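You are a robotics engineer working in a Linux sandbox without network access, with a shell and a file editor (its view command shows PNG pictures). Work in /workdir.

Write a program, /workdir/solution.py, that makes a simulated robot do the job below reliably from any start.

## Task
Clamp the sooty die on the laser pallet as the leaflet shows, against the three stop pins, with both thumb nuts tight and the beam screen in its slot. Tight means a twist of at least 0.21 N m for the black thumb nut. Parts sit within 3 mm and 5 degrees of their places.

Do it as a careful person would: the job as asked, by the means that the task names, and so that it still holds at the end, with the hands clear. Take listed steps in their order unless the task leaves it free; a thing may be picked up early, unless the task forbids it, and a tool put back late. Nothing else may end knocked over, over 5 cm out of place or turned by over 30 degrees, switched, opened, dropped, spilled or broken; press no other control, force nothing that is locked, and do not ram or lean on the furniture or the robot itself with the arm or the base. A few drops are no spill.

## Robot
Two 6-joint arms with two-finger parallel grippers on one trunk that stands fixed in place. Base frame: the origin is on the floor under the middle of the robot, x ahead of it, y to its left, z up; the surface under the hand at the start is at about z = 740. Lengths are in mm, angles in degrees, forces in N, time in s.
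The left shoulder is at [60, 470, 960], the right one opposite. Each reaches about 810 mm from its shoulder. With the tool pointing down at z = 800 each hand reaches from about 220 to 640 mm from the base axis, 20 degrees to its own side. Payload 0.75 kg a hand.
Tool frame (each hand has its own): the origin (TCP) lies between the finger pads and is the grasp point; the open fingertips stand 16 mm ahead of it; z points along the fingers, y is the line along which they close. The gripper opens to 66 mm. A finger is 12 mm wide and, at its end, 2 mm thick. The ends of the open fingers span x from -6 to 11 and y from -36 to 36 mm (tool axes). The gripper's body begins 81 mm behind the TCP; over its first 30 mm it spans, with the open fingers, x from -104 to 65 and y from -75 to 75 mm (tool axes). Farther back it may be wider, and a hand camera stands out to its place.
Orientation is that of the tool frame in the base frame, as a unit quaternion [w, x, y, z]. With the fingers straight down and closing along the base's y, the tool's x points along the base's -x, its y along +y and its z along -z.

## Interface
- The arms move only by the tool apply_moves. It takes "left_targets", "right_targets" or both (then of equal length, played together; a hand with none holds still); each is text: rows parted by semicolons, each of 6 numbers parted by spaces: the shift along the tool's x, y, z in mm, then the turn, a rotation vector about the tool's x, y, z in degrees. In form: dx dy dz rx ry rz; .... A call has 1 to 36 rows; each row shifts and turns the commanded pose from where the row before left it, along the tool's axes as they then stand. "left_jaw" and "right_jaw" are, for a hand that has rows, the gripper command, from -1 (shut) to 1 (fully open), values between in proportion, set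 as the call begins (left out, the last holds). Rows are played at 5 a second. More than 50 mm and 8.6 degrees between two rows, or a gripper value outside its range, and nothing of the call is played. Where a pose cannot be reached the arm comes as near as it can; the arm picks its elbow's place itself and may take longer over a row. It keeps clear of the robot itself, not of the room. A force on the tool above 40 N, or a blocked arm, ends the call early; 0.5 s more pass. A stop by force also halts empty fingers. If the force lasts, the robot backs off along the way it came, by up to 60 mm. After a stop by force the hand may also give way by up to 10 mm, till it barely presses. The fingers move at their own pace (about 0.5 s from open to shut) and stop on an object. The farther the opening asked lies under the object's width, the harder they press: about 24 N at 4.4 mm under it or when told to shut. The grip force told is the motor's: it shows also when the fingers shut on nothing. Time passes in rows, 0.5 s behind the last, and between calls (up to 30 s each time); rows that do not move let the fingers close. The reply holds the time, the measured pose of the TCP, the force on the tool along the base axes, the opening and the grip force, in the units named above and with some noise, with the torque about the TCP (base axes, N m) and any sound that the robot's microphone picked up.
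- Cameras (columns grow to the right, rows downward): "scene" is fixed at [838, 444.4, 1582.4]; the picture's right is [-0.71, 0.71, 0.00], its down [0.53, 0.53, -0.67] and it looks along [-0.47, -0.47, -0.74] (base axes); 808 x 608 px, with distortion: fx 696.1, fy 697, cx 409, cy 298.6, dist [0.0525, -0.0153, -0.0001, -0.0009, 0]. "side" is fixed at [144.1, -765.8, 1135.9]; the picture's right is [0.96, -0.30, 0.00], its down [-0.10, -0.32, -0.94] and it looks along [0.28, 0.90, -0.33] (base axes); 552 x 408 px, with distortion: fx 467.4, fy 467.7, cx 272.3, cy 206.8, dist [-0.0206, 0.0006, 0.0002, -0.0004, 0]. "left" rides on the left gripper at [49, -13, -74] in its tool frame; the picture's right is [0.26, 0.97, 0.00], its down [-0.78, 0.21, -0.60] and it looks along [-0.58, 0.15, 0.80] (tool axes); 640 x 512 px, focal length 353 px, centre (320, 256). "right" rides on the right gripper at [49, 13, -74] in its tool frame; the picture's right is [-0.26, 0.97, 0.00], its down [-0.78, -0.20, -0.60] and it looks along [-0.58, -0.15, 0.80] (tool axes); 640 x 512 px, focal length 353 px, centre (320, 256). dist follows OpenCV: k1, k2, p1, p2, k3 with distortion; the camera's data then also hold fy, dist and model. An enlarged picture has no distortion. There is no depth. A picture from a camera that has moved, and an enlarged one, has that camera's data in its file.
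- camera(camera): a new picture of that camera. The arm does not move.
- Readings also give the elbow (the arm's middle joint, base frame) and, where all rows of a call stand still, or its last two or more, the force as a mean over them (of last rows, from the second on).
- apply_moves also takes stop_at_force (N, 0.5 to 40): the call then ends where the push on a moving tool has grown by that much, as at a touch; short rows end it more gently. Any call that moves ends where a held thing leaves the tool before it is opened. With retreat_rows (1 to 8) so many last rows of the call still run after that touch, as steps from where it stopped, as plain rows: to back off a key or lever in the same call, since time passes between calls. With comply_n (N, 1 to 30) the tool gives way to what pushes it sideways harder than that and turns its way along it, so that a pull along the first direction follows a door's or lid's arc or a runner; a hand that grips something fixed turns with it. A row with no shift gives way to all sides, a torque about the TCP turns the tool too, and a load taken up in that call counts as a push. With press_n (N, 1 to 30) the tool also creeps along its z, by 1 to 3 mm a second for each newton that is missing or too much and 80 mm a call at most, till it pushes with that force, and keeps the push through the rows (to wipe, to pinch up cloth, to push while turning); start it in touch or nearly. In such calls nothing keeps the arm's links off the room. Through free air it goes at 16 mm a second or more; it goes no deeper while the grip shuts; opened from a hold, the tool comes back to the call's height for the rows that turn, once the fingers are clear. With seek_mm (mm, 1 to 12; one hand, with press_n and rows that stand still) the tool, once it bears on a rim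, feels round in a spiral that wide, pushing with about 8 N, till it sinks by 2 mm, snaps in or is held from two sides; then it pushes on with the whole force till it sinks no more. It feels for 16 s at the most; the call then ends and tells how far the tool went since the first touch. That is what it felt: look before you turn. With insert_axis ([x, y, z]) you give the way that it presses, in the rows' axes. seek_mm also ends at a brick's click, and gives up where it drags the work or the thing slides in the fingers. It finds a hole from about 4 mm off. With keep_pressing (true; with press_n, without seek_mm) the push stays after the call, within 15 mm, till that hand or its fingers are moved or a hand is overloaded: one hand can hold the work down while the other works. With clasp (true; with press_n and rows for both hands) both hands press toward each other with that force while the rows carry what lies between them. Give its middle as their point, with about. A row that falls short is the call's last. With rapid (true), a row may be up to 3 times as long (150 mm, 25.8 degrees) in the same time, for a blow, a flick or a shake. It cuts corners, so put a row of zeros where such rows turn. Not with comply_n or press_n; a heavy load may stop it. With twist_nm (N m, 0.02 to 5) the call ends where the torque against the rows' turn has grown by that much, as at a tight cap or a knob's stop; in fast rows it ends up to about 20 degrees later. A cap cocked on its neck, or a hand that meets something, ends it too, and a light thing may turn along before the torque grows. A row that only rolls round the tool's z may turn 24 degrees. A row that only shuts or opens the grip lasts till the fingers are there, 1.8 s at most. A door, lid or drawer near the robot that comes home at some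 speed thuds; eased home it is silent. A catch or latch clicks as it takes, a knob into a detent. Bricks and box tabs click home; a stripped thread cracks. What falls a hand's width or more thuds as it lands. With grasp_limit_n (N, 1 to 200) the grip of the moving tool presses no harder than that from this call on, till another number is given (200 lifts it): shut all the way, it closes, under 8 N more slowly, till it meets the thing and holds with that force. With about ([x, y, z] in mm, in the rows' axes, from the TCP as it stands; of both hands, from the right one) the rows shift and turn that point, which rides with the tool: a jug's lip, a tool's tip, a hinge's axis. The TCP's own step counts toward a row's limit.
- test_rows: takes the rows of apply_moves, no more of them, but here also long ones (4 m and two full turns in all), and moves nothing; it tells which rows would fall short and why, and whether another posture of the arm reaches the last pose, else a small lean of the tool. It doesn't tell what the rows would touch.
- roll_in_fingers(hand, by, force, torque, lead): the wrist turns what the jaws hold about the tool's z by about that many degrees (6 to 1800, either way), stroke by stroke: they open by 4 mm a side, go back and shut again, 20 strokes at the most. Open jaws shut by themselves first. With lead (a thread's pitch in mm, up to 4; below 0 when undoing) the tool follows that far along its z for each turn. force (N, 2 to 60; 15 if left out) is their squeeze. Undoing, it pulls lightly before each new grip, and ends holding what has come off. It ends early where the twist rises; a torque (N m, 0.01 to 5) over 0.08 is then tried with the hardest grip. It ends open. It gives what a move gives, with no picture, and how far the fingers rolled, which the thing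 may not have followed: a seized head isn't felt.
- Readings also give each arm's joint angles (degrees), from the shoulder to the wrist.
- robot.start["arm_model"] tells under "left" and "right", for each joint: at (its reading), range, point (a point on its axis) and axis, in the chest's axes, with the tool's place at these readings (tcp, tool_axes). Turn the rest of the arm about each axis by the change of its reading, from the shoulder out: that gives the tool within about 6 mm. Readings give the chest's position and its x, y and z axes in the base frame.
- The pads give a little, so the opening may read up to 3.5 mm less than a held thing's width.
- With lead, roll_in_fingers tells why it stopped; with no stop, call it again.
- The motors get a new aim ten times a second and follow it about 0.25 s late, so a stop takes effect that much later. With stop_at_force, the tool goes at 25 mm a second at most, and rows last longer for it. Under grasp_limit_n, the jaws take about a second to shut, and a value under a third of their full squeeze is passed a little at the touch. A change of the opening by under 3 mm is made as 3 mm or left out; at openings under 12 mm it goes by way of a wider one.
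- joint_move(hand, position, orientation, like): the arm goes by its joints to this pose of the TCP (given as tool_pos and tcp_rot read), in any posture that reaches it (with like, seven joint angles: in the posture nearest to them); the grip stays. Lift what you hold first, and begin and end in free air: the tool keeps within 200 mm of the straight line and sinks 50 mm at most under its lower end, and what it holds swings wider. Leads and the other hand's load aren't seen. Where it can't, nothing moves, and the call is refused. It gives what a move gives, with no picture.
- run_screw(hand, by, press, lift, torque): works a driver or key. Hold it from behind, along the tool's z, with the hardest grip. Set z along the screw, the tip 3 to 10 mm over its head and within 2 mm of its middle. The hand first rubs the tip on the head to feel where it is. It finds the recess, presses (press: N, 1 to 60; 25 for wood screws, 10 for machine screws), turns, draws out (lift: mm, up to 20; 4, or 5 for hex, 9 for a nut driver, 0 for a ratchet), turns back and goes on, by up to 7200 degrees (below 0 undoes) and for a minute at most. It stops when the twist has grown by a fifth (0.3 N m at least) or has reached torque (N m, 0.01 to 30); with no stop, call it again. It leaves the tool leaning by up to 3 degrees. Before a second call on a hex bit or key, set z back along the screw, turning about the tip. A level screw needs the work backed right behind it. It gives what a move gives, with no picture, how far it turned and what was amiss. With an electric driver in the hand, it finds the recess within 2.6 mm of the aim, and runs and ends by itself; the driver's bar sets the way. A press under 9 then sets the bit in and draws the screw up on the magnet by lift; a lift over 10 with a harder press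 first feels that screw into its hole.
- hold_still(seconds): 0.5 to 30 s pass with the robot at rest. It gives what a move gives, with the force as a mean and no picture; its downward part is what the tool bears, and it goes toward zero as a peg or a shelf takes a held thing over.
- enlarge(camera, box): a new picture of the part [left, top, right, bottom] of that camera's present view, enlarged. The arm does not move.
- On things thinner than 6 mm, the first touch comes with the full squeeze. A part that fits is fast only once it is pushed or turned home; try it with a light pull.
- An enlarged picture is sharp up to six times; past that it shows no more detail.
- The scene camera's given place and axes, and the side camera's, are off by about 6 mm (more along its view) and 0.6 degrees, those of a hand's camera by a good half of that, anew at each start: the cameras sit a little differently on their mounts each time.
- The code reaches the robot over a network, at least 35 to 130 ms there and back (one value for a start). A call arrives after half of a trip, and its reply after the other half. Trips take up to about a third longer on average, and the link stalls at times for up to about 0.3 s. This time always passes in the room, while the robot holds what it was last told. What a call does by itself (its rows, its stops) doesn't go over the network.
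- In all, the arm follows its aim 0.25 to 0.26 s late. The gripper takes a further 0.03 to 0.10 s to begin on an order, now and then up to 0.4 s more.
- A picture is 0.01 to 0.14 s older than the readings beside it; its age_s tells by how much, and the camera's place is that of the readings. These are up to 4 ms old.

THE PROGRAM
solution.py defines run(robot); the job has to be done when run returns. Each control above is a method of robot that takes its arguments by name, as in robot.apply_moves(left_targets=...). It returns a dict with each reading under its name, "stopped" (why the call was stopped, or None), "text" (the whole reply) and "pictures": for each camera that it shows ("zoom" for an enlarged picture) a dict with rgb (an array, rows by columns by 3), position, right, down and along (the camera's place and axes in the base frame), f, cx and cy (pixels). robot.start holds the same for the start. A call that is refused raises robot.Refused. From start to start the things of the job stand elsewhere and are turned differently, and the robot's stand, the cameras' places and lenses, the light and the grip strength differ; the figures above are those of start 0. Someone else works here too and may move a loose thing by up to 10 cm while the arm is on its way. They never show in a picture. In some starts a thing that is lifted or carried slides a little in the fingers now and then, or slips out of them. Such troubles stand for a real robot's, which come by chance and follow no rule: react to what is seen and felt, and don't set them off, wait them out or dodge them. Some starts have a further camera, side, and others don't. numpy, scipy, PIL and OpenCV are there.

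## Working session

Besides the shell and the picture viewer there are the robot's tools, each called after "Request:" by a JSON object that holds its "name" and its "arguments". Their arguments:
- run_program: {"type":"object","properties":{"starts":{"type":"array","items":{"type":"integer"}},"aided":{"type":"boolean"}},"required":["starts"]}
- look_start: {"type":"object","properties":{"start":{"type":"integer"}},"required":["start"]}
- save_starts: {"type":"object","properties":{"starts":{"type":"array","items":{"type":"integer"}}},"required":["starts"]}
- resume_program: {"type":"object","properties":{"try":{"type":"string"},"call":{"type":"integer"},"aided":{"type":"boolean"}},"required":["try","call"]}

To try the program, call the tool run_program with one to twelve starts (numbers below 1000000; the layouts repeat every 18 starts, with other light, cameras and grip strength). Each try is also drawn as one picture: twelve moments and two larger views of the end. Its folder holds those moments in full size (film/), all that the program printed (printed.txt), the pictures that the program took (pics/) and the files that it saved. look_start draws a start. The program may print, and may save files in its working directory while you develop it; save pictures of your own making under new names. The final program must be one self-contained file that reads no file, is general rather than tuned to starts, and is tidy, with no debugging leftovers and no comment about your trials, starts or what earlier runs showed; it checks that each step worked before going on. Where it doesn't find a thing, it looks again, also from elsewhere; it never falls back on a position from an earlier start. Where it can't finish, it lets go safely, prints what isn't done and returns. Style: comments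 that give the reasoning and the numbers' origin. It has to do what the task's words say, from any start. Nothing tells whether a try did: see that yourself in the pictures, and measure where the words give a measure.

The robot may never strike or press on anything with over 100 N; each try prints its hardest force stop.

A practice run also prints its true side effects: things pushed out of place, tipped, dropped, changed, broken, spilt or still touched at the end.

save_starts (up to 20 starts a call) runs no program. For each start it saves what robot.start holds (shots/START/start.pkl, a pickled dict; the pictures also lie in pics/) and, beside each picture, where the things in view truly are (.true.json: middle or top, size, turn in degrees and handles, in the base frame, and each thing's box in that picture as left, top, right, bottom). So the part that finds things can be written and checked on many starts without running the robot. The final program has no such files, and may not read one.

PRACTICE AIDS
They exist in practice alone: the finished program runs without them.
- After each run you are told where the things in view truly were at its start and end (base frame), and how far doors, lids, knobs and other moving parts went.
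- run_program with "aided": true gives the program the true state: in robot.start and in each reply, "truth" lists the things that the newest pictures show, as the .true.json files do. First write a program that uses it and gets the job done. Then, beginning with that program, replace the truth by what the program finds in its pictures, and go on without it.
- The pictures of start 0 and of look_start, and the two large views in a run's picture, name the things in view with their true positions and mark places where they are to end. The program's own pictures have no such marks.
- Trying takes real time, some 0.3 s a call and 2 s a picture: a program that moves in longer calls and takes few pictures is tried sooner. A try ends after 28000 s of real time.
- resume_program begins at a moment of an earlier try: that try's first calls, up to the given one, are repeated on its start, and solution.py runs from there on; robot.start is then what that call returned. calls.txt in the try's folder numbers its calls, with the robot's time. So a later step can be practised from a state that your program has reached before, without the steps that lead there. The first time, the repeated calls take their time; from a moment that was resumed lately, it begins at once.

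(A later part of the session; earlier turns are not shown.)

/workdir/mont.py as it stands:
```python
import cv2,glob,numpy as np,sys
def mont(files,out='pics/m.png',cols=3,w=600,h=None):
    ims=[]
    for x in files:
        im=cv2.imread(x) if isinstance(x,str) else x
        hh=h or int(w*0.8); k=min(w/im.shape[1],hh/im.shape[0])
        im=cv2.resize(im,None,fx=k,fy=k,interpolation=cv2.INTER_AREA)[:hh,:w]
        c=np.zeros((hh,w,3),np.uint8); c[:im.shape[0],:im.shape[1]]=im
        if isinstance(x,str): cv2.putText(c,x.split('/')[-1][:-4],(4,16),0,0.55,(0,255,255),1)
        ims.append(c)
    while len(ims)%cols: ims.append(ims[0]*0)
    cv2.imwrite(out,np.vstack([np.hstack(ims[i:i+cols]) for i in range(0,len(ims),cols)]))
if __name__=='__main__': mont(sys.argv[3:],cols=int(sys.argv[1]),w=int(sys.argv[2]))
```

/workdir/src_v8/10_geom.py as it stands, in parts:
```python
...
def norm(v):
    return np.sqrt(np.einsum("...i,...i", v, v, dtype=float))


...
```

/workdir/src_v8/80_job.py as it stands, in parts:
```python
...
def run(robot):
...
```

Request:
{"name": "run_program", "arguments": {"starts": [132,133,134,135,136,137,138,139,140,141,142,143]}}

```text
start 132: the program ran to its end; ended at 1674 s after 1090 calls; force stops 0; side effects: none; picture: runs/026_start132/film.png
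truly, at the start (base frame, mm): stop pin middle [547.0, 381.0, 771.0], turned 70.0 degrees; stop pin middle [546.0, 331.0, 771.0], turned -168.0 degrees; stop pin middle [512.0, 253.0, 771.0], turned -90.0 degrees; sooty die middle [475.0, -213.0, 761.0], turned 82.0 degrees; rest bar middle [413.0, 346.0, 762.0], turned -11.0 degrees; heel post middle [445.0, 426.0, 767.0], turned 31.0 degrees; strap clamp middle [360.0, -15.0, 766.0], turned -90.0 degrees; rest bar middle [470.0, 376.0, 762.0], turned -11.0 degrees; heel post middle [503.0, 446.0, 767.0], turned -107.0 degrees; strap clamp middle [360.0, -148.0, 766.0], turned -90.0 degrees; beam screen middle [522.0, -148.0, 787.0], turned -90.0 degrees; black thumb nut middle [368.0, 196.0, 759.0], turned 135.0 degrees; black thumb nut middle [330.0, 90.0, 759.0], turned -15.0 degrees; laser pallet middle [474.0, 80.0, 794.0], turned -90.0 degrees; cream kit board middle [432.0, 80.0, 754.0], turned -90.0 degrees; pallet leaflet middle [703.0, 137.0, 873.0], turned -86.0 degrees
truly, at the end (base frame, mm): stop pin middle [477.0, 127.0, 779.0], turned 150.0 degrees; stop pin middle [510.0, 100.0, 779.0], turned -138.0 degrees; stop pin middle [510.0, 52.0, 779.0], turned -79.0 degrees; sooty die middle [478.0, 76.0, 797.0], turned 90.0 degrees; rest bar middle [477.0, 52.0, 777.0], turned -90.0 degrees; heel post middle [478.0, 176.0, 786.0], turned 101.0 degrees; strap clamp middle [478.0, 148.0, 812.0], turned 90.0 degrees; rest bar middle [477.0, 101.0, 777.0], turned -90.0 degrees; heel post middle [477.0, -24.0, 787.0], turned 34.0 degrees; strap clamp middle [476.0, 4.0, 812.0], turned -89.0 degrees; beam screen middle [529.0, 76.0, 794.0], turned -90.0 degrees; black thumb nut middle [477.0, 7.0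, 825.0], turned -57.0 degrees; black thumb nut middle [477.0, 147.0, 825.0], turned -57.0 degrees; blue t-shirt middle [643.0, -421.0, 786.0], its own corners (two of the hem, then the upper outer ends) [[686.0, -323.0, 742.0], [667.0, -355.0, 741.0], [603.0, -324.0, 771.0], [617.0, -325.0, 744.0]], the middle of its top edge [622.0, -480.0, 819.0], 12% lying open
Done: all parts seen in place, both nuts tight.

start 133: the program ran to its end; ended at 2364 s after 1432 calls; force stops 0; side effects: none; picture: runs/026_start133/film.png
truly, at the start (base frame, mm): stop pin middle [544.0, 408.0, 759.0], turned 21.0 degrees; stop pin middle [504.0, 363.0, 759.0], turned -100.0 degrees; stop pin middle [526.0, 207.0, 771.0], turned -118.0 degrees; sooty die middle [444.0, -198.0, 761.0], turned -90.0 degrees; rest bar middle [443.0, 382.0, 750.0], turned 180.0 degrees; heel post middle [379.0, 298.0, 779.0], turned 0.0 degrees; strap clamp middle [360.0, -65.0, 766.0], turned -90.0 degrees; rest bar middle [416.0, 251.0, 762.0], turned -173.0 degrees; heel post middle [481.0, 258.0, 779.0], turned 75.0 degrees; strap clamp middle [360.0, -198.0, 766.0], turned -90.0 degrees; beam screen middle [522.0, -198.0, 787.0], turned -90.0 degrees; black thumb nut middle [376.0, 137.0, 759.0], turned -101.0 degrees; black thumb nut middle [281.0, 80.0, 747.0], turned 73.0 degrees; laser pallet middle [474.0, 30.0, 794.0], turned -90.0 degrees; cream kit board middle [432.0, 30.0, 754.0], turned -90.0 degrees; pallet leaflet middle [742.0, 47.0, 873.0], turned -98.0 degrees
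truly, at the end (base frame, mm): stop pin middle [510.0, 7.0, 779.0], turned -16.0 degrees; stop pin middle [477.0, 82.0, 779.0], turned -12.0 degrees; stop pin middle [510.0, 55.0, 779.0], turned 129.0 degrees; sooty die middle [478.0, 32.0, 797.0], turned 90.0 degrees; rest bar middle [477.0, 55.0, 777.0], turned 90.0 degrees; heel post middle [477.0, 131.0, 786.0], turned 71.0 degrees; strap clamp middle [478.0, 102.0, 812.0], turned 90.0 degrees; rest bar middle [477.0, 7.0, 777.0], turned 90.0 degrees; heel post middle [477.0, -68.0, 786.0], turned -26.0 degrees; strap clamp middle [477.0, -40.0, 812.0], turned -90.0 degrees; beam screen middle [529.0, 31.0, 794.0], turned -90.0 degrees; black thumb nut middle [477.0, 101.0, 825.0], turned -100.0 degrees; black thumb nut middle [477.0, -39.0, 825.0], turned -43.0 degrees; blue t-shirt middle [643.0, -471.0, 786.0], its own corners (two of the hem, then the upper outer ends) [[686.0, -373.0, 742.0], [667.0, -405.0, 741.0], [603.0, -374.0, 771.0], [617.0, -375.0, 744.0]], the middle of its top edge [622.0, -530.0, 819.0], 12% lying open
Trouble: the thumb nut is not where it was
Trouble: the thumb nut at (0, -70) on the pallet does not go in
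Trouble: the thumb nut at (0, -70) on the pallet does not go in
Trouble: the thumb nut is not where it was set down
Done: all parts seen in place, both nuts tight.

start 134: the program ran to its end; ended at 1750 s after 1095 calls; force stops 0; side effects: none; picture: runs/026_start134/film.png
truly, at the start (base frame, mm): stop pin middle [521.0, 453.0, 759.0], turned -17.0 degrees; stop pin middle [486.0, 436.0, 771.0], turned 122.0 degrees; stop pin middle [462.0, 303.0, 771.0], turned -90.0 degrees; sooty die middle [394.0, -98.0, 761.0], turned -90.0 degrees; rest bar middle [359.0, 459.0, 759.0], turned 162.0 degrees; heel post middle [319.0, 369.0, 779.0], turned 121.0 degrees; strap clamp middle [310.0, 35.0, 766.0], turned -90.0 degrees; rest bar middle [434.0, 325.0, 762.0], turned 3.0 degrees; heel post middle [365.0, 341.0, 779.0], turned -90.0 degrees; strap clamp middle [310.0, -98.0, 766.0], turned -90.0 degrees; beam screen middle [472.0, -98.0, 787.0], turned -90.0 degrees; black thumb nut middle [270.0, 210.0, 759.0], turned 123.0 degrees; black thumb nut middle [292.0, 117.0, 759.0], turned -32.0 degrees; laser pallet middle [424.0, 130.0, 794.0], turned -90.0 degrees; cream kit board middle [382.0, 130.0, 754.0], turned -90.0 degrees; pallet leaflet middle [660.0, 27.0, 873.0], turned -88.0 degrees
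truly, at the end (base frame, mm): stop pin middle [426.0, 179.0, 779.0], turned 74.0 degrees; stop pin middle [459.0, 104.0, 779.0], turned 122.0 degrees; stop pin middle [459.0, 152.0, 779.0], turned -90.0 degrees; sooty die middle [426.0, 129.0, 797.0], turned -91.0 degrees; rest bar middle [426.0, 152.0, 777.0], turned 90.0 degrees; heel post middle [426.0, 28.0, 786.0], turned -138.0 degrees; strap clamp middle [427.0, 200.0, 812.0], turned 90.0 degrees; rest bar middle [426.0, 104.0, 777.0], turned -90.0 degrees; heel post middle [427.0, 228.0, 786.0], turned -20.0 degrees; strap clamp middle [426.0, 56.0, 812.0], turned -90.0 degrees; beam screen middle [478.0, 128.0, 794.0], turned -90.0 degrees; black thumb nut middle [426.0, 58.0, 825.0], turned 60.0 degrees; black thumb nut middle [426.0, 198.0, 825.0], turned -77.0 degrees; blue t-shirt middle [593.0, -371.0, 786.0], its own corners (two of the hem, then the upper outer ends) [[636.0, -273.0, 742.0], [618.0, -305.0, 741.0], [554.0, -274.0, 771.0], [568.0, -275.0, 744.0]], the middle of its top edge [572.0, -429.0, 819.0], 12% lying open; cream kit board middle [383.0, 129.0, 754.0], turned -90.0 degrees; laser pallet middle [426.0, 128.0, 794.0], turned -90.0 degrees
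Trouble: the rest bar is not where it was
Done: all parts seen in place, both nuts tight.

start 135: the program ran to its end; ended at 1857 s after 1138 calls; force stops 0; side effects: none; picture: runs/026_start135/film.png
truly, at the start (base frame, mm): stop pin middle [448.0, 349.0, 771.0], turned -75.0 degrees; stop pin middle [495.0, 263.0, 771.0], turned 134.0 degrees; stop pin middle [462.0, 203.0, 771.0], turned -90.0 degrees; sooty die middle [392.0, -274.0, 761.0], turned -88.0 degrees; rest bar middle [429.0, 403.0, 750.0], turned 145.0 degrees; heel post middle [349.0, 278.0, 779.0], turned -76.0 degrees; strap clamp middle [310.0, -65.0, 766.0], turned -90.0 degrees; rest bar middle [371.0, 397.0, 750.0], turned -55.0 degrees; heel post middle [394.0, 314.0, 779.0], turned 29.0 degrees; strap clamp middle [310.0, -198.0, 766.0], turned -90.0 degrees; beam screen middle [472.0, -198.0, 787.0], turned -90.0 degrees; black thumb nut middle [332.0, 149.0, 759.0], turned -77.0 degrees; black thumb nut middle [325.0, 29.0, 759.0], turned -136.0 degrees; laser pallet middle [424.0, 30.0, 794.0], turned -90.0 degrees; cream kit board middle [382.0, 30.0, 754.0], turned -90.0 degrees; pallet leaflet middle [659.0, 43.0, 873.0], turned -79.0 degrees
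truly, at the end (base frame, mm): stop pin middle [427.0, 81.0, 779.0], turned 14.0 degrees; stop pin middle [460.0, 54.0, 779.0], turned -17.0 degrees; stop pin middle [459.0, 6.0, 779.0], turned 128.0 degrees; sooty die middle [427.0, 30.0, 797.0], turned -90.0 degrees; rest bar middle [426.0, 54.0, 777.0], turned -90.0 degrees; heel post middle [427.0, 130.0, 786.0], turned -7.0 degrees; strap clamp middle [428.0, 101.0, 812.0], turned 90.0 degrees; rest bar middle [426.0, 6.0, 777.0], turned -90.0 degrees; heel post middle [427.0, -70.0, 786.0], turned -170.0 degrees; strap clamp middle [426.0, -41.0, 812.0], turned -90.0 degrees; beam screen middle [479.0, 29.0, 794.0], turned -90.0 degrees; black thumb nut middle [427.0, 100.0, 825.0], turned -132.0 degrees; black thumb nut middle [426.0, -40.0, 825.0], turned 20.0 degrees; blue t-shirt middle [593.0, -471.0, 786.0], its own corners (two of the hem, then the upper outer ends) [[636.0, -373.0, 742.0], [617.0, -405.0, 741.0], [553.0, -374.0, 771.0], [567.0, -375.0, 744.0]], the middle of its top edge [572.0, -530.0, 819.0], 12% lying open
Done: all parts seen in place, both nuts tight.

start 136: the program ran to its end; ended at 1932 s after 1170 calls; force stops 0; side effects: none; picture: runs/026_start136/film.png
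truly, at the start (base frame, mm): stop pin middle [562.0, 357.0, 759.0], turned 13.0 degrees; stop pin middle [500.0, 331.0, 771.0], turned -147.0 degrees; stop pin middle [582.0, 257.0, 748.0], turned -91.0 degrees; sooty die middle [418.0, -100.0, 761.0], turned 90.0 degrees; rest bar middle [466.0, 376.0, 762.0], turned -167.0 degrees; heel post middle [531.0, 459.0, 767.0], turned -46.0 degrees; strap clamp middle [360.0, -15.0, 766.0], turned -90.0 degrees; rest bar middle [388.0, 392.0, 762.0], turned 0.0 degrees; heel post middle [363.0, 283.0, 779.0], turned -157.0 degrees; strap clamp middle [360.0, -148.0, 766.0], turned -90.0 degrees; beam screen middle [522.0, -148.0, 787.0], turned -90.0 degrees; black thumb nut middle [325.0, 235.0, 759.0], turned 109.0 degrees; black thumb nut middle [360.0, 95.0, 759.0], turned -90.0 degrees; laser pallet middle [474.0, 80.0, 794.0], turned -90.0 degrees; cream kit board middle [432.0, 80.0, 754.0], turned -90.0 degrees; pallet leaflet middle [734.0, 37.0, 873.0], turned -105.0 degrees
truly, at the end (base frame, mm): stop pin middle [508.0, 56.0, 779.0], turned 151.0 degrees; stop pin middle [508.0, 103.0, 779.0], turned -119.0 degrees; stop pin middle [476.0, 131.0, 779.0], turned -124.0 degrees; sooty die middle [476.0, 80.0, 797.0], turned 89.0 degrees; rest bar middle [475.0, 104.0, 777.0], turned 90.0 degrees; heel post middle [475.0, -20.0, 786.0], turned -167.0 degrees; strap clamp middle [476.0, 151.0, 812.0], turned 90.0 degrees; rest bar middle [475.0, 56.0, 777.0], turned 90.0 degrees; heel post middle [476.0, 180.0, 786.0], turned -88.0 degrees; strap clamp middle [474.0, 7.0, 812.0], turned -89.0 degrees; beam screen middle [527.0, 79.0, 794.0], turned -90.0 degrees; black thumb nut middle [475.0, 10.0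, 825.0], turned -46.0 degrees; black thumb nut middle [476.0, 150.0, 825.0], turned -138.0 degrees; blue t-shirt middle [643.0, -421.0, 786.0], its own corners (two of the hem, then the upper outer ends) [[686.0, -323.0, 742.0], [667.0, -355.0, 741.0], [603.0, -324.0, 771.0], [617.0, -325.0, 744.0]], the middle of its top edge [622.0, -480.0, 819.0], 12% lying open
Done: all parts seen in place, both nuts tight.

start 137: the program ran to its end; ended at 1859 s after 1154 calls; force stops 0; side effects: none; picture: runs/026_start137/film.png
truly, at the start (base frame, mm): stop pin middle [563.0, 321.0, 759.0], turned -42.0 degrees; stop pin middle [485.0, 282.0, 771.0], turned 77.0 degrees; stop pin middle [574.0, 217.0, 748.0], turned -90.0 degrees; sooty die middle [435.0, -274.0, 761.0], turned 92.0 degrees; rest bar middle [372.0, 300.0, 762.0], turned -90.0 degrees; heel post middle [421.0, 357.0, 767.0], turned -61.0 degrees; strap clamp middle [360.0, -65.0, 766.0], turned -90.0 degrees; rest bar middle [364.0, 387.0, 750.0], turned 64.0 degrees; heel post middle [365.0, 271.0, 779.0], turned 81.0 degrees; strap clamp middle [360.0, -198.0, 766.0], turned -90.0 degrees; beam screen middle [522.0, -198.0, 787.0], turned -90.0 degrees; black thumb nut middle [298.0, 128.0, 753.0], turned -95.0 degrees; black thumb nut middle [301.0, -16.0, 753.0], turned -93.0 degrees; cream kit board middle [432.0, 30.0, 754.0], turned -90.0 degrees; laser pallet middle [474.0, 30.0, 794.0], turned -90.0 degrees
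truly, at the end (base frame, mm): stop pin middle [509.0, 8.0, 779.0], turned -172.0 degrees; stop pin middle [509.0, 55.0, 779.0], turned -24.0 degrees; stop pin middle [476.0, 82.0, 779.0], turned -169.0 degrees; sooty die middle [476.0, 30.0, 797.0], turned 90.0 degrees; rest bar middle [475.0, 7.0, 777.0], turned 90.0 degrees; heel post middle [476.0, -69.0, 786.0], turned 179.0 degrees; strap clamp middle [476.0, 103.0, 812.0], turned 90.0 degrees; rest bar middle [475.0, 56.0, 777.0], turned -90.0 degrees; heel post middle [476.0, 131.0, 786.0], turned 151.0 degrees; strap clamp middle [476.0, -40.0, 812.0], turned -89.0 degrees; beam screen middle [528.0, 31.0, 794.0], turned -90.0 degrees; black thumb nut middle [476.0, 101.0, 825.0], turned -70.0 degrees; black thumb nut middle [476.0, -39.0, 825.0], turned -27.0 degrees; blue t-shirt middle [643.0, -471.0, 786.0], its own corners (two of the hem, then the upper outer ends) [[686.0, -373.0, 742.0], [668.0, -405.0, 741.0], [604.0, -374.0, 771.0], [618.0, -375.0, 744.0]], the middle of its top edge [622.0, -529.0, 819.0], 12% lying open
Done: all parts seen in place, both nuts tight.

start 138: the program ran to its end; ended at 2360 s after 1420 calls; force stops 0; side effects: none; picture: runs/026_start138/film.png
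truly, at the start (base frame, mm): stop pin middle [562.0, 315.0, 771.0], turned -90.0 degrees; stop pin middle [639.0, 259.0, 748.0], turned 86.0 degrees; stop pin middle [512.0, 175.0, 771.0], turned -69.0 degrees; sooty die middle [496.0, -249.0, 761.0], turned 146.0 degrees; rest bar middle [514.0, 239.0, 762.0], turned 174.0 degrees; heel post middle [605.0, 350.0, 767.0], turned -29.0 degrees; strap clamp middle [410.0, -65.0, 766.0], turned -90.0 degrees; rest bar middle [435.0, 364.0, 758.0], turned -27.0 degrees; heel post middle [478.0, 334.0, 779.0], turned 132.0 degrees; strap clamp middle [410.0, -198.0, 766.0], turned -90.0 degrees; beam screen middle [572.0, -198.0, 787.0], turned -90.0 degrees; black thumb nut middle [410.0, 115.0, 759.0], turned -90.0 degrees; black thumb nut middle [367.0, 26.0, 759.0], turned -173.0 degrees; cream kit board middle [482.0, 30.0, 754.0], turned -90.0 degrees; laser pallet middle [524.0, 30.0, 794.0], turned -90.0 degrees
truly, at the end (base frame, mm): stop pin middle [556.0, 5.0, 779.0], turned 0.0 degrees; stop pin middle [523.0, 81.0, 779.0], turned 78.0 degrees; stop pin middle [556.0, 53.0, 779.0], turned -160.0 degrees; sooty die middle [523.0, 30.0, 797.0], turned 89.0 degrees; rest bar middle [522.0, 6.0, 777.0], turned -91.0 degrees; heel post middle [523.0, -70.0, 787.0], turned -69.0 degrees; strap clamp middle [524.0, 101.0, 812.0], turned 90.0 degrees; rest bar middle [523.0, 54.0, 777.0], turned -91.0 degrees; heel post middle [524.0, 130.0, 786.0], turned -8.0 degrees; strap clamp middle [523.0, -42.0, 812.0], turned -89.0 degrees; beam screen middle [575.0, 30.0, 794.0], turned -90.0 degrees; black thumb nut middle [523.0, 100.0, 825.0], turned 94.0 degrees; black thumb nut middle [523.0, -40.0, 825.0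], turned -160.0 degrees
Done: all parts seen in place, both nuts tight.

start 139: the program ran to its end; ended at 1748 s after 1100 calls; force stops 0; side effects: none; picture: runs/026_start139/film.png
truly, at the start (base frame, mm): stop pin middle [493.0, 375.0, 771.0], turned 9.0 degrees; stop pin middle [447.0, 292.0, 771.0], turned -44.0 degrees; stop pin middle [432.0, 251.0, 771.0], turned 23.0 degrees; sooty die middle [394.0, -148.0, 761.0], turned -90.0 degrees; rest bar middle [358.0, 373.0, 762.0], turned -5.0 degrees; heel post middle [487.0, 421.0, 767.0], turned 177.0 degrees; strap clamp middle [310.0, -15.0, 766.0], turned -90.0 degrees; rest bar middle [414.0, 350.0, 762.0], turned 21.0 degrees; heel post middle [538.0, 293.0, 749.0], turned 96.0 degrees; strap clamp middle [310.0, -148.0, 766.0], turned -90.0 degrees; beam screen middle [472.0, -148.0, 787.0], turned -90.0 degrees; black thumb nut middle [312.0, 206.0, 759.0], turned -86.0 degrees; black thumb nut middle [275.0, 101.0, 759.0], turned -177.0 degrees; laser pallet middle [424.0, 80.0, 794.0], turned -90.0 degrees; cream kit board middle [382.0, 80.0, 754.0], turned -90.0 degrees; pallet leaflet middle [706.0, 27.0, 873.0], turned -75.0 degrees
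truly, at the end (base frame, mm): stop pin middle [426.0, 130.0, 779.0], turned 99.0 degrees; stop pin middle [458.0, 102.0, 779.0], turned -44.0 degrees; stop pin middle [457.0, 54.0, 779.0], turned 123.0 degrees; sooty die middle [425.0, 79.0, 797.0], turned -91.0 degrees; rest bar middle [425.0, 103.0, 777.0], turned -90.0 degrees; heel post middle [426.0, 179.0, 786.0], turned -114.0 degrees; strap clamp middle [426.0, 150.0, 812.0], turned 89.0 degrees; rest bar middle [424.0, 55.0, 777.0], turned 90.0 degrees; heel post middle [424.0, -21.0, 786.0], turned 179.0 degrees; strap clamp middle [425.0, 8.0, 812.0], turned -90.0 degrees; beam screen middle [477.0, 78.0, 794.0], turned -90.0 degrees; black thumb nut middle [425.0, 149.0, 825.0], turned -132.0 degrees; black thumb nut middle [425.0, 9.0, 825.0], turned 79.0 degrees; blue t-shirt middle [593.0, -421.0, 786.0], its own corners (two of the hem, then the upper outer ends) [[636.0, -323.0, 742.0], [617.0, -355.0, 741.0], [553.0, -324.0, 771.0], [567.0, -325.0, 744.0]], the middle of its top edge [572.0, -480.0, 819.0], 12% lying open
Done: all parts seen in place, both nuts tight.

start 140: the program ran to its end; ended at 1605 s after 1023 calls; force stops 0; side effects: none; picture: runs/026_start140/film.png
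truly, at the start (base frame, mm): stop pin middle [438.0, 508.0, 759.0], turned 126.0 degrees; stop pin middle [420.0, 371.0, 771.0], turned 33.0 degrees; stop pin middle [452.0, 316.0, 771.0], turned -169.0 degrees; sooty die middle [394.0, -98.0, 761.0], turned -90.0 degrees; rest bar middle [379.0, 409.0, 762.0], turned 3.0 degrees; heel post middle [357.0, 496.0, 767.0], turned -50.0 degrees; strap clamp middle [310.0, 35.0, 766.0], turned -90.0 degrees; rest bar middle [368.0, 353.0, 762.0], turned -179.0 degrees; heel post middle [496.0, 488.0, 767.0], turned 44.0 degrees; strap clamp middle [310.0, -98.0, 766.0], turned -90.0 degrees; beam screen middle [472.0, -98.0, 787.0], turned -90.0 degrees; black thumb nut middle [359.0, 286.0, 759.0], turned -87.0 degrees; black thumb nut middle [282.0, 176.0, 759.0], turned 140.0 degrees; laser pallet middle [424.0, 130.0, 794.0], turned -90.0 degrees; cream kit board middle [382.0, 130.0, 754.0], turned -90.0 degrees; pallet leaflet middle [706.0, 150.0, 873.0], turned -96.0 degrees
truly, at the end (base frame, mm): stop pin middle [457.0, 154.0, 779.0], turned 126.0 degrees; stop pin middle [456.0, 106.0, 779.0], turned 33.0 degrees; stop pin middle [424.0, 181.0, 779.0], turned -79.0 degrees; sooty die middle [423.0, 130.0, 797.0], turned -90.0 degrees; rest bar middle [423.0, 106.0, 777.0], turned -90.0 degrees; heel post middle [424.0, 30.0, 786.0], turned 50.0 degrees; strap clamp middle [425.0, 202.0, 812.0], turned 91.0 degrees; rest bar middle [424.0, 154.0, 777.0], turned -90.0 degrees; heel post middle [424.0, 230.0, 786.0], turned 114.0 degrees; strap clamp middle [424.0, 58.0, 812.0], turned -90.0 degrees; beam screen middle [476.0, 130.0, 794.0], turned -90.0 degrees; black thumb nut middle [423.0, 60.0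, 825.0], turned -121.0 degrees; black thumb nut middle [424.0, 200.0, 825.0], turned 93.0 degrees; blue t-shirt middle [593.0, -371.0, 786.0], its own corners (two of the hem, then the upper outer ends) [[636.0, -273.0, 742.0], [618.0, -305.0, 741.0], [554.0, -274.0, 771.0], [568.0, -275.0, 744.0]], the middle of its top edge [572.0, -429.0, 819.0], 12% lying open; laser pallet middle [424.0, 130.0, 794.0], turned -90.0 degrees; cream kit board middle [382.0, 130.0, 754.0], turned -90.0 degrees
Done: all parts seen in place, both nuts tight.

start 141: the program ran to its end; ended at 1912 s after 1210 calls; force stops 0; side effects: none; picture: runs/026_start141/film.png
truly, at the start (base frame, mm): stop pin middle [545.0, 459.0, 759.0], turned -116.0 degrees; stop pin middle [621.0, 391.0, 759.0], turned 106.0 degrees; stop pin middle [562.0, 253.0, 771.0], turned -90.0 degrees; sooty die middle [476.0, -136.0, 761.0], turned 102.0 degrees; rest bar middle [487.0, 353.0, 762.0], turned 118.0 degrees; heel post middle [589.0, 429.0, 767.0], turned 158.0 degrees; strap clamp middle [410.0, -15.0, 766.0], turned -90.0 degrees; rest bar middle [465.0, 416.0, 750.0], turned 82.0 degrees; heel post middle [616.0, 343.0, 767.0], turned -129.0 degrees; strap clamp middle [410.0, -148.0, 766.0], turned -90.0 degrees; beam screen middle [572.0, -148.0, 787.0], turned -90.0 degrees; black thumb nut middle [410.0, 219.0, 759.0], turned 109.0 degrees; black thumb nut middle [393.0, 97.0, 759.0], turned -171.0 degrees; cream kit board middle [482.0, 80.0, 754.0], turned -90.0 degrees; laser pallet middle [524.0, 80.0, 794.0], turned -90.0 degrees
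truly, at the end (base frame, mm): stop pin middle [557.0, 56.0, 779.0], turned -116.0 degrees; stop pin middle [557.0, 104.0, 779.0], turned 77.0 degrees; stop pin middle [524.0, 131.0, 779.0], turned -51.0 degrees; sooty die middle [525.0, 81.0, 797.0], turned 90.0 degrees; rest bar middle [524.0, 105.0, 777.0], turned -90.0 degrees; heel post middle [525.0, 180.0, 786.0], turned -132.0 degrees; strap clamp middle [525.0, 152.0, 812.0], turned 90.0 degrees; rest bar middle [524.0, 57.0, 777.0], turned 90.0 degrees; heel post middle [524.0, -20.0, 786.0], turned -167.0 degrees; strap clamp middle [524.0, 9.0, 812.0], turned -90.0 degrees; beam screen middle [576.0, 81.0, 794.0], turned -90.0 degrees; black thumb nut middle [524.0, 150.0, 825.0], turned 168.0 degrees; black thumb nut middle [524.0, 10.0, 825.0], turned 18.0 degrees
Done: all parts seen in place, both nuts tight.

start 142: the program ran to its end; ended at 1869 s after 1127 calls; force stops 0; side effects: none; picture: runs/026_start142/film.png
truly, at the start (base frame, mm): stop pin middle [480.0, 367.0, 771.0], turned -169.0 degrees; stop pin middle [460.0, 302.0, 771.0], turned 178.0 degrees; stop pin middle [529.0, 245.0, 771.0], turned -157.0 degrees; sooty die middle [444.0, -148.0, 761.0], turned -90.0 degrees; rest bar middle [550.0, 439.0, 750.0], turned -112.0 degrees; heel post middle [433.0, 456.0, 767.0], turned -87.0 degrees; strap clamp middle [360.0, -15.0, 766.0], turned -90.0 degrees; rest bar middle [400.0, 428.0, 750.0], turned -128.0 degrees; heel post middle [498.0, 295.0, 779.0], turned -19.0 degrees; strap clamp middle [360.0, -148.0, 766.0], turned -90.0 degrees; beam screen middle [522.0, -148.0, 787.0], turned -90.0 degrees; black thumb nut middle [365.0, 200.0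, 759.0], turned 82.0 degrees; black thumb nut middle [367.0, 119.0, 759.0], turned 22.0 degrees; laser pallet middle [474.0, 80.0, 794.0], turned -90.0 degrees; cream kit board middle [432.0, 80.0, 754.0], turned -90.0 degrees; pallet leaflet middle [743.0, 113.0, 873.0], turned -102.0 degrees
truly, at the end (base frame, mm): stop pin middle [475.0, 130.0, 779.0], turned -79.0 degrees; stop pin middle [507.0, 103.0, 779.0], turned -12.0 degrees; stop pin middle [507.0, 55.0, 779.0], turned -17.0 degrees; sooty die middle [474.0, 80.0, 797.0], turned -90.0 degrees; rest bar middle [474.0, 103.0, 777.0], turned -90.0 degrees; heel post middle [475.0, -21.0, 786.0], turned 55.0 degrees; strap clamp middle [476.0, 150.0, 812.0], turned 90.0 degrees; rest bar middle [474.0, 55.0, 777.0], turned 90.0 degrees; heel post middle [475.0, 179.0, 786.0], turned 51.0 degrees; strap clamp middle [475.0, 8.0, 812.0], turned -90.0 degrees; beam screen middle [527.0, 78.0, 794.0], turned -90.0 degrees; black thumb nut middle [475.0, 149.0, 825.0], turned 45.0 degrees; black thumb nut middle [474.0, 9.0, 825.0], turned -25.0 degrees; blue t-shirt middle [643.0, -421.0, 786.0], its own corners (two of the hem, then the upper outer ends) [[686.0, -323.0, 742.0], [667.0, -355.0, 741.0], [603.0, -324.0, 771.0], [617.0, -325.0, 744.0]], the middle of its top edge [622.0, -480.0, 819.0], 12% lying open
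Trouble: the left arm was stopped: stopped in row 6 (left hand): the held thing left the tool; the commanded pose is now the measured one
Done: all parts seen in place, both nuts tight.

start 143: the program ran to its end; ended at 2032 s after 1255 calls; force stops 0; side effects: none; picture: runs/026_start143/film.png
truly, at the start (base frame, mm): stop pin middle [535.0, 244.0, 748.0], turned -89.0 degrees; stop pin middle [493.0, 147.0, 771.0], turned -177.0 degrees; stop pin middle [476.0, 79.0, 771.0], turned -76.0 degrees; sooty die middle [414.0, -253.0, 761.0], turned 119.0 degrees; rest bar middle [357.0, 217.0, 762.0], turned 156.0 degrees; heel post middle [417.0, 244.0, 779.0], turned -174.0 degrees; strap clamp middle [310.0, -165.0, 766.0], turned -90.0 degrees; rest bar middle [502.0, 300.0, 750.0], turned -25.0 degrees; heel post middle [437.0, 207.0, 779.0], turned 12.0 degrees; strap clamp middle [310.0, -298.0, 766.0], turned -90.0 degrees; beam screen middle [472.0, -298.0, 787.0], turned -90.0 degrees; black thumb nut middle [307.0, 63.0, 759.0], turned -111.0 degrees; black thumb nut middle [301.0, -66.0, 759.0], turned -163.0 degrees; laser pallet middle [424.0, -70.0, 794.0], turned -90.0 degrees; cream kit board middle [382.0, -70.0, 754.0], turned -90.0 degrees; pallet leaflet middle [651.0, -157.0, 873.0], turned -88.0 degrees
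truly, at the end (base frame, mm): stop pin middle [426.0, -19.0, 779.0], turned 146.0 degrees; stop pin middle [459.0, -46.0, 779.0], turned -168.0 degrees; stop pin middle [459.0, -94.0, 779.0], turned -125.0 degrees; sooty die middle [426.0, -70.0, 797.0], turned -90.0 degrees; rest bar middle [425.0, -94.0, 777.0], turned 90.0 degrees; heel post middle [426.0, 30.0, 787.0], turned -104.0 degrees; strap clamp middle [427.0, 2.0, 812.0], turned 90.0 degrees; rest bar middle [425.0, -46.0, 777.0], turned 89.0 degrees; heel post middle [426.0, -169.0, 787.0], turned 81.0 degrees; strap clamp middle [426.0, -142.0, 812.0], turned -90.0 degrees; beam screen middle [478.0, -71.0, 794.0], turned 90.0 degrees; black thumb nut middle [426.0, 0.0, 825.0], turned 153.0 degrees; black thumb nut middle [426.0, -140.0, 825.0], turned 112.0 degrees; blue t-shirt middle [593.0, -571.0, 786.0], its own corners (two of the hem, then the upper outer ends) [[636.0, -473.0, 742.0], [617.0, -505.0, 741.0], [553.0, -474.0, 771.0], [567.0, -475.0, 744.0]], the middle of its top edge [572.0, -630.0, 819.0], 12% lying open
Trouble: the right arm was stopped: stopped in row 5 (right hand): the held thing left the tool; the commanded pose is now the measured one
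Done: all parts seen in place, both nuts tight.
```

```bash
cd /workdir && cat > chk.py <<'EOF'
import numpy as np
# true end positions from the reply: pins, die, bars, posts, straps, screen, nuts (x, y, z)
E={132:"477 127 779;510 100 779;510 52 779;478 76 797;477 52 777;477 101 777;478 176 786;477 -24 787;478 148 812;476 4 812;529 76 794;477 7 825;477 147 825",
133:"510 7 779;477 82 779;510 55 779;478 32 797;477 55 777;477 7 777;477 131 786;477 -68 786;478 102 812;477 -40 812;529 31 794;477 101 825;477 -39 825",
134:"426 179 779;459 104 779;459 152 779;426 129 797;426 152 777;426 104 777;426 28 786;427 228 786;427 200 812;426 56 812;478 128 794;426 58 825;426 198 825",
135:"427 81 779;460 54 779;459 6 779;427 30 797;426 54 777;426 6 777;427 130 786;427 -70 786;428 101 812;426 -41 812;479 29 794;427 100 825;426 -40 825",
136:"508 56 779;508 103 779;476 131 779;476 80 797;475 104 777;475 56 777;475 -20 786;476 180 786;476 151 812;474 7 812;527 79 794;475 10 825;476 150 825",
137:"509 8 779;509 55 779;476 82 779;476 30 797;475 7 777;475 56 777;476 -69 786;476 131 786;476 103 812;476 -40 812;528 31 794;476 101 825;476 -39 825",
138:"556 5 779;523 81 779;556 53 779;523 30 797;522 6 777;523 54 777;523 -70 787;524 130 786;524 101 812;523 -42 812;575 30 794;523 100 825;523 -40 825",
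139:"426 130 779;458 102 779;457 54 779;425 79 797;425 103 777;424 55 777;426 179 786;424 -21 786;426 150 812;425 8 812;477 78 794;425 149 825;425 9 825",
140:"457 154 779;456 106 779;424 181 779;423 130 797;423 106 777;424 154 777;424 30 786;424 230 786;425 202 812;424 58 812;476 130 794;423 60 825;424 200 825",
141:"557 56 779;557 104 779;524 131 779;525 81 797;524 105 777;524 57 777;525 180 786;524 -20 786;525 152 812;524 9 812;576 81 794;524 150 825;524 10 825",
142:"475 130 779;507 103 779;507 55 779;474 80 797;474 103 777;474 55 777;475 -21 786;475 179 786;476 150 812;475 8 812;527 78 794;475 149 825;474 9 825",
143:"426 -19 779;459 -46 779;459 -94 779;426 -70 797;425 -94 777;425 -46 777;426 30 787;426 -169 787;427 2 812;426 -142 812;478 -71 794;426 0 825;426 -140 825"}
G=np.array([(32.3,24,7),(32.3,-24,7),(0,50.3,7),(.3,.3,25),(0,24,5.5),(0,-24,5.5),(0,100,14.5),(0,-100,14.5),(0,72.3,40),(0,-72.3,40),(52,0,22),(0,70,53.5),(0,-70,53.5)])
for s,t in E.items():
    P=np.array([[float(x) for x in p.split()] for p in t.split(';')]); c=np.r_[P[-2:,:2].mean(0),772]
    d=np.linalg.norm((P-c)[:,None]-G[None],axis=2); print(s,'worst %.1f mm, die %.1f'%(d.min(0).max(),d[3,3]), len(set(d.argmin(1))))
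EOF
python chk.py; head -5 runs/026_start133/calls.txt | cut -c1-200; ls runs/026_start133
```

```text
132 worst 1.6 mm, die 1.5 13
133 worst 1.6 mm, die 1.0 13
134 worst 1.1 mm, die 0.8 13
135 worst 2.0 mm, die 0.4 13
136 worst 1.7 mm, die 0.4 13
137 worst 1.5 mm, die 1.3 13
138 worst 1.6 mm, die 0.4 13
139 worst 1.6 mm, die 0.4 13
140 worst 1.5 mm, die 0.9 13
141 worst 1.3 mm, die 1.0 13
142 worst 2.0 mm, die 1.1 13
143 worst 1.1 mm, die 0.4 13
1 3.7 s apply_moves
2 4.5 s joint_move
3 8.2 s apply_moves
4 9.1 s joint_move
5 13.4 s apply_moves
calls.txt
film
film.png
pics
printed.txt
solution.py
```

View /workdir/runs/026_start133/film.png

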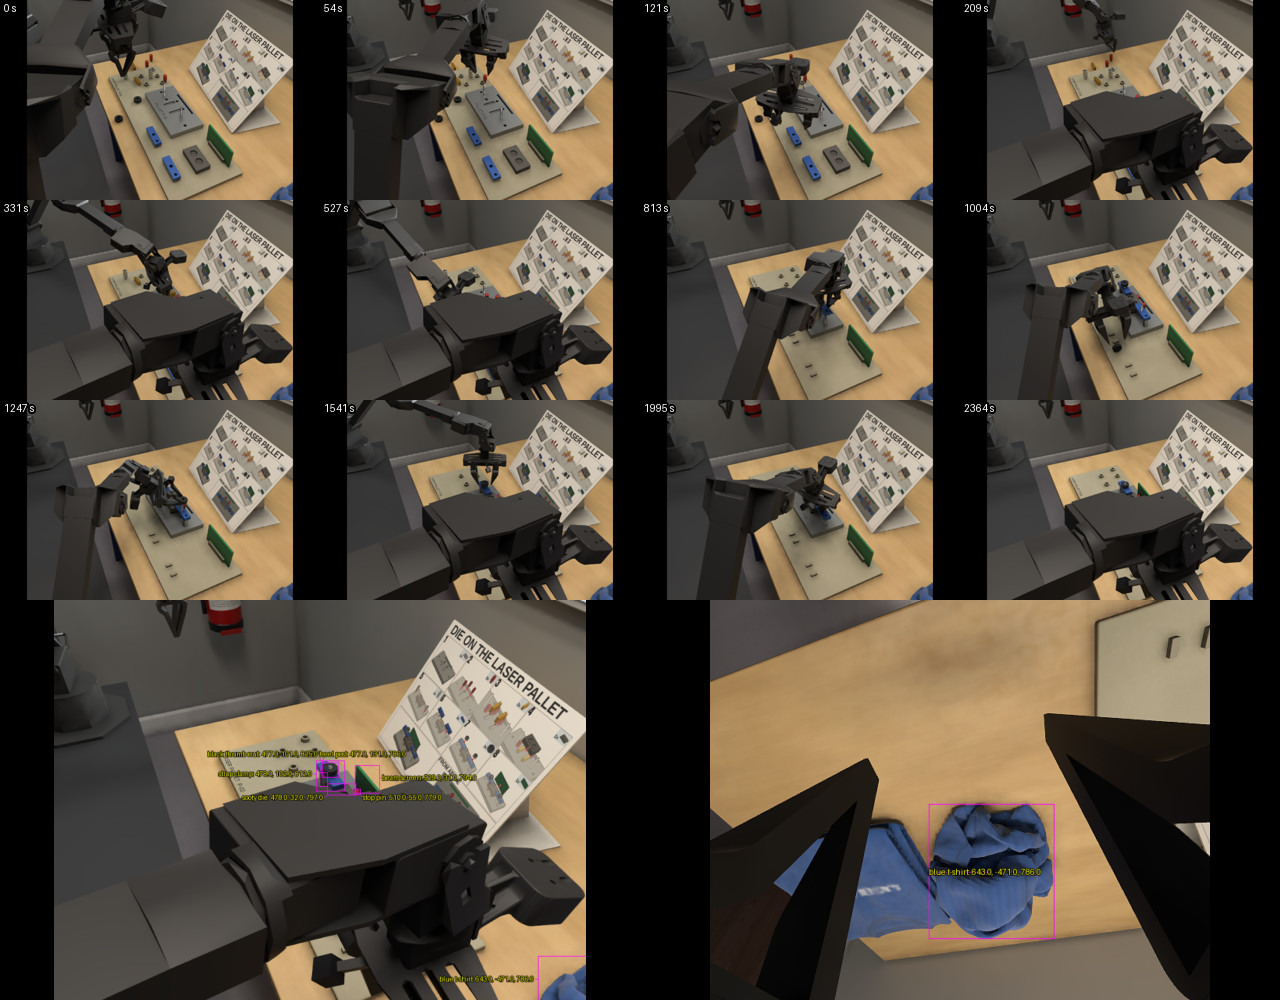

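```bash
cd /workdir && awk '$2>880 && $2<1420 && ($4=="enlarge")' runs/026_start133/calls.txt | awk '{printf "%s:%s ",$1,$2}'; echo; fs=$(awk '$2>900 && $2<1420 && ($4=="enlarge") {print $1}' runs/026_start133/calls.txt | while read n; do ls runs/026_start133/pics/$(printf %03d $n)_zoom.png 2>/dev/null; done); echo $fs | wc -w; python mont.py 8 200 $fs
```

```text
507:884.4 512:903.9 515:910.2 525:932.3 526:933.1 532:953.0 535:960.3 542:975.9 553:991.5 557:1000.6 560:1006.6 569:1027.1 580:1041.5 593:1058.8 607:1078.7 619:1094.6 631:1110.4 651:1148.9 667:1172.8 671:1184.3 674:1192.1 679:1204.0 693:1223.3 704:1237.1 713:1249.1 726:1266.1 736:1279.4 750:1307.9 761:1323.7 770:1341.5 774:1354.7 777:1362.4 782:1374.2 797:1394.9 810:1412.5 
4
```

View /workdir/pics/m.png

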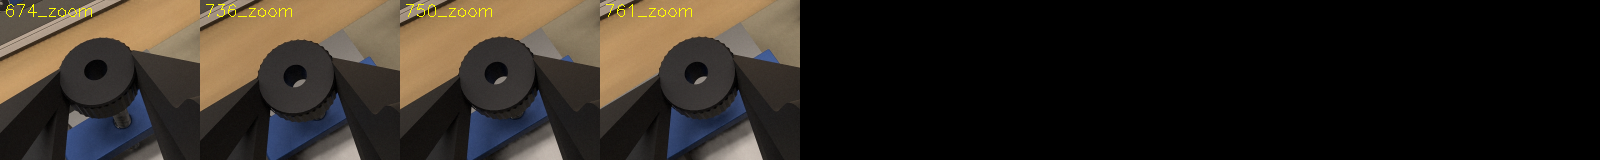

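```bash
cd /workdir && python - <<'EOF'
import glob,os,subprocess
fs=sorted((int(os.path.basename(f).split('_')[0]),f) for f in glob.glob('runs/026_start133/pics/*_zoom.png'))
print([n for n,f in fs])
calls=[l.split() for l in open('runs/026_start133/calls.txt')]
en=[c for c in calls if c[3]=='enlarge']; print(len(en),len(fs))
sel=[f for (n,f),c in zip(fs,en) if 900<float(c[1])<1520]
print([c[1] for c in en if 900<float(c[1])<1520])
subprocess.run(['python','mont.py','8','200']+sel)
EOF
```

```text
[9, 30, 51, 52, 56, 57, 58, 59, 61, 64, 65, 71, 73, 77, 80, 87, 91, 97, 109, 129, 135, 138, 144, 164, 168, 173, 179, 198, 203, 207, 215, 237, 243, 247, 256, 278, 285, 288, 296, 311, 317, 320, 329, 347, 351, 355, 362, 379, 383, 387, 395, 417, 421, 425, 435, 461, 467, 470, 480, 495, 524, 530, 533, 543, 558, 564, 567, 577, 578, 585, 588, 595, 606, 610, 614, 623, 634, 648, 662, 674, 686, 707, 723, 728, 731, 736, 750, 761, 771, 784, 794, 808, 820, 829, 833, 836, 841, 857, 870, 884, 899, 907, 934, 956, 977, 998, 1021, 1043, 1064, 1087, 1113, 1134, 1153, 1171, 1186, 1202, 1217, 1232, 1247, 1265, 1280, 1295, 1313, 1329, 1345, 1347, 1362, 1377, 1393, 1434, 1451, 1454, 1462, 1463, 1488, 1493, 1494, 1495, 1496, 1497, 1498, 1499, 1500]
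143 143
['903.9', '910.2', '932.3', '933.1', '953.0', '960.3', '975.9', '991.5', '1000.6', '1006.6', '1027.1', '1041.5', '1058.8', '1078.7', '1094.6', '1110.4', '1148.9', '1172.8', '1184.3', '1192.1', '1204.0', '1223.3', '1237.1', '1249.1', '1266.1', '1279.4', '1307.9', '1323.7', '1341.5', '1354.7', '1362.4', '1374.2', '1394.9', '1412.5', '1432.7', '1453.0', '1472.5', '1510.5']
```

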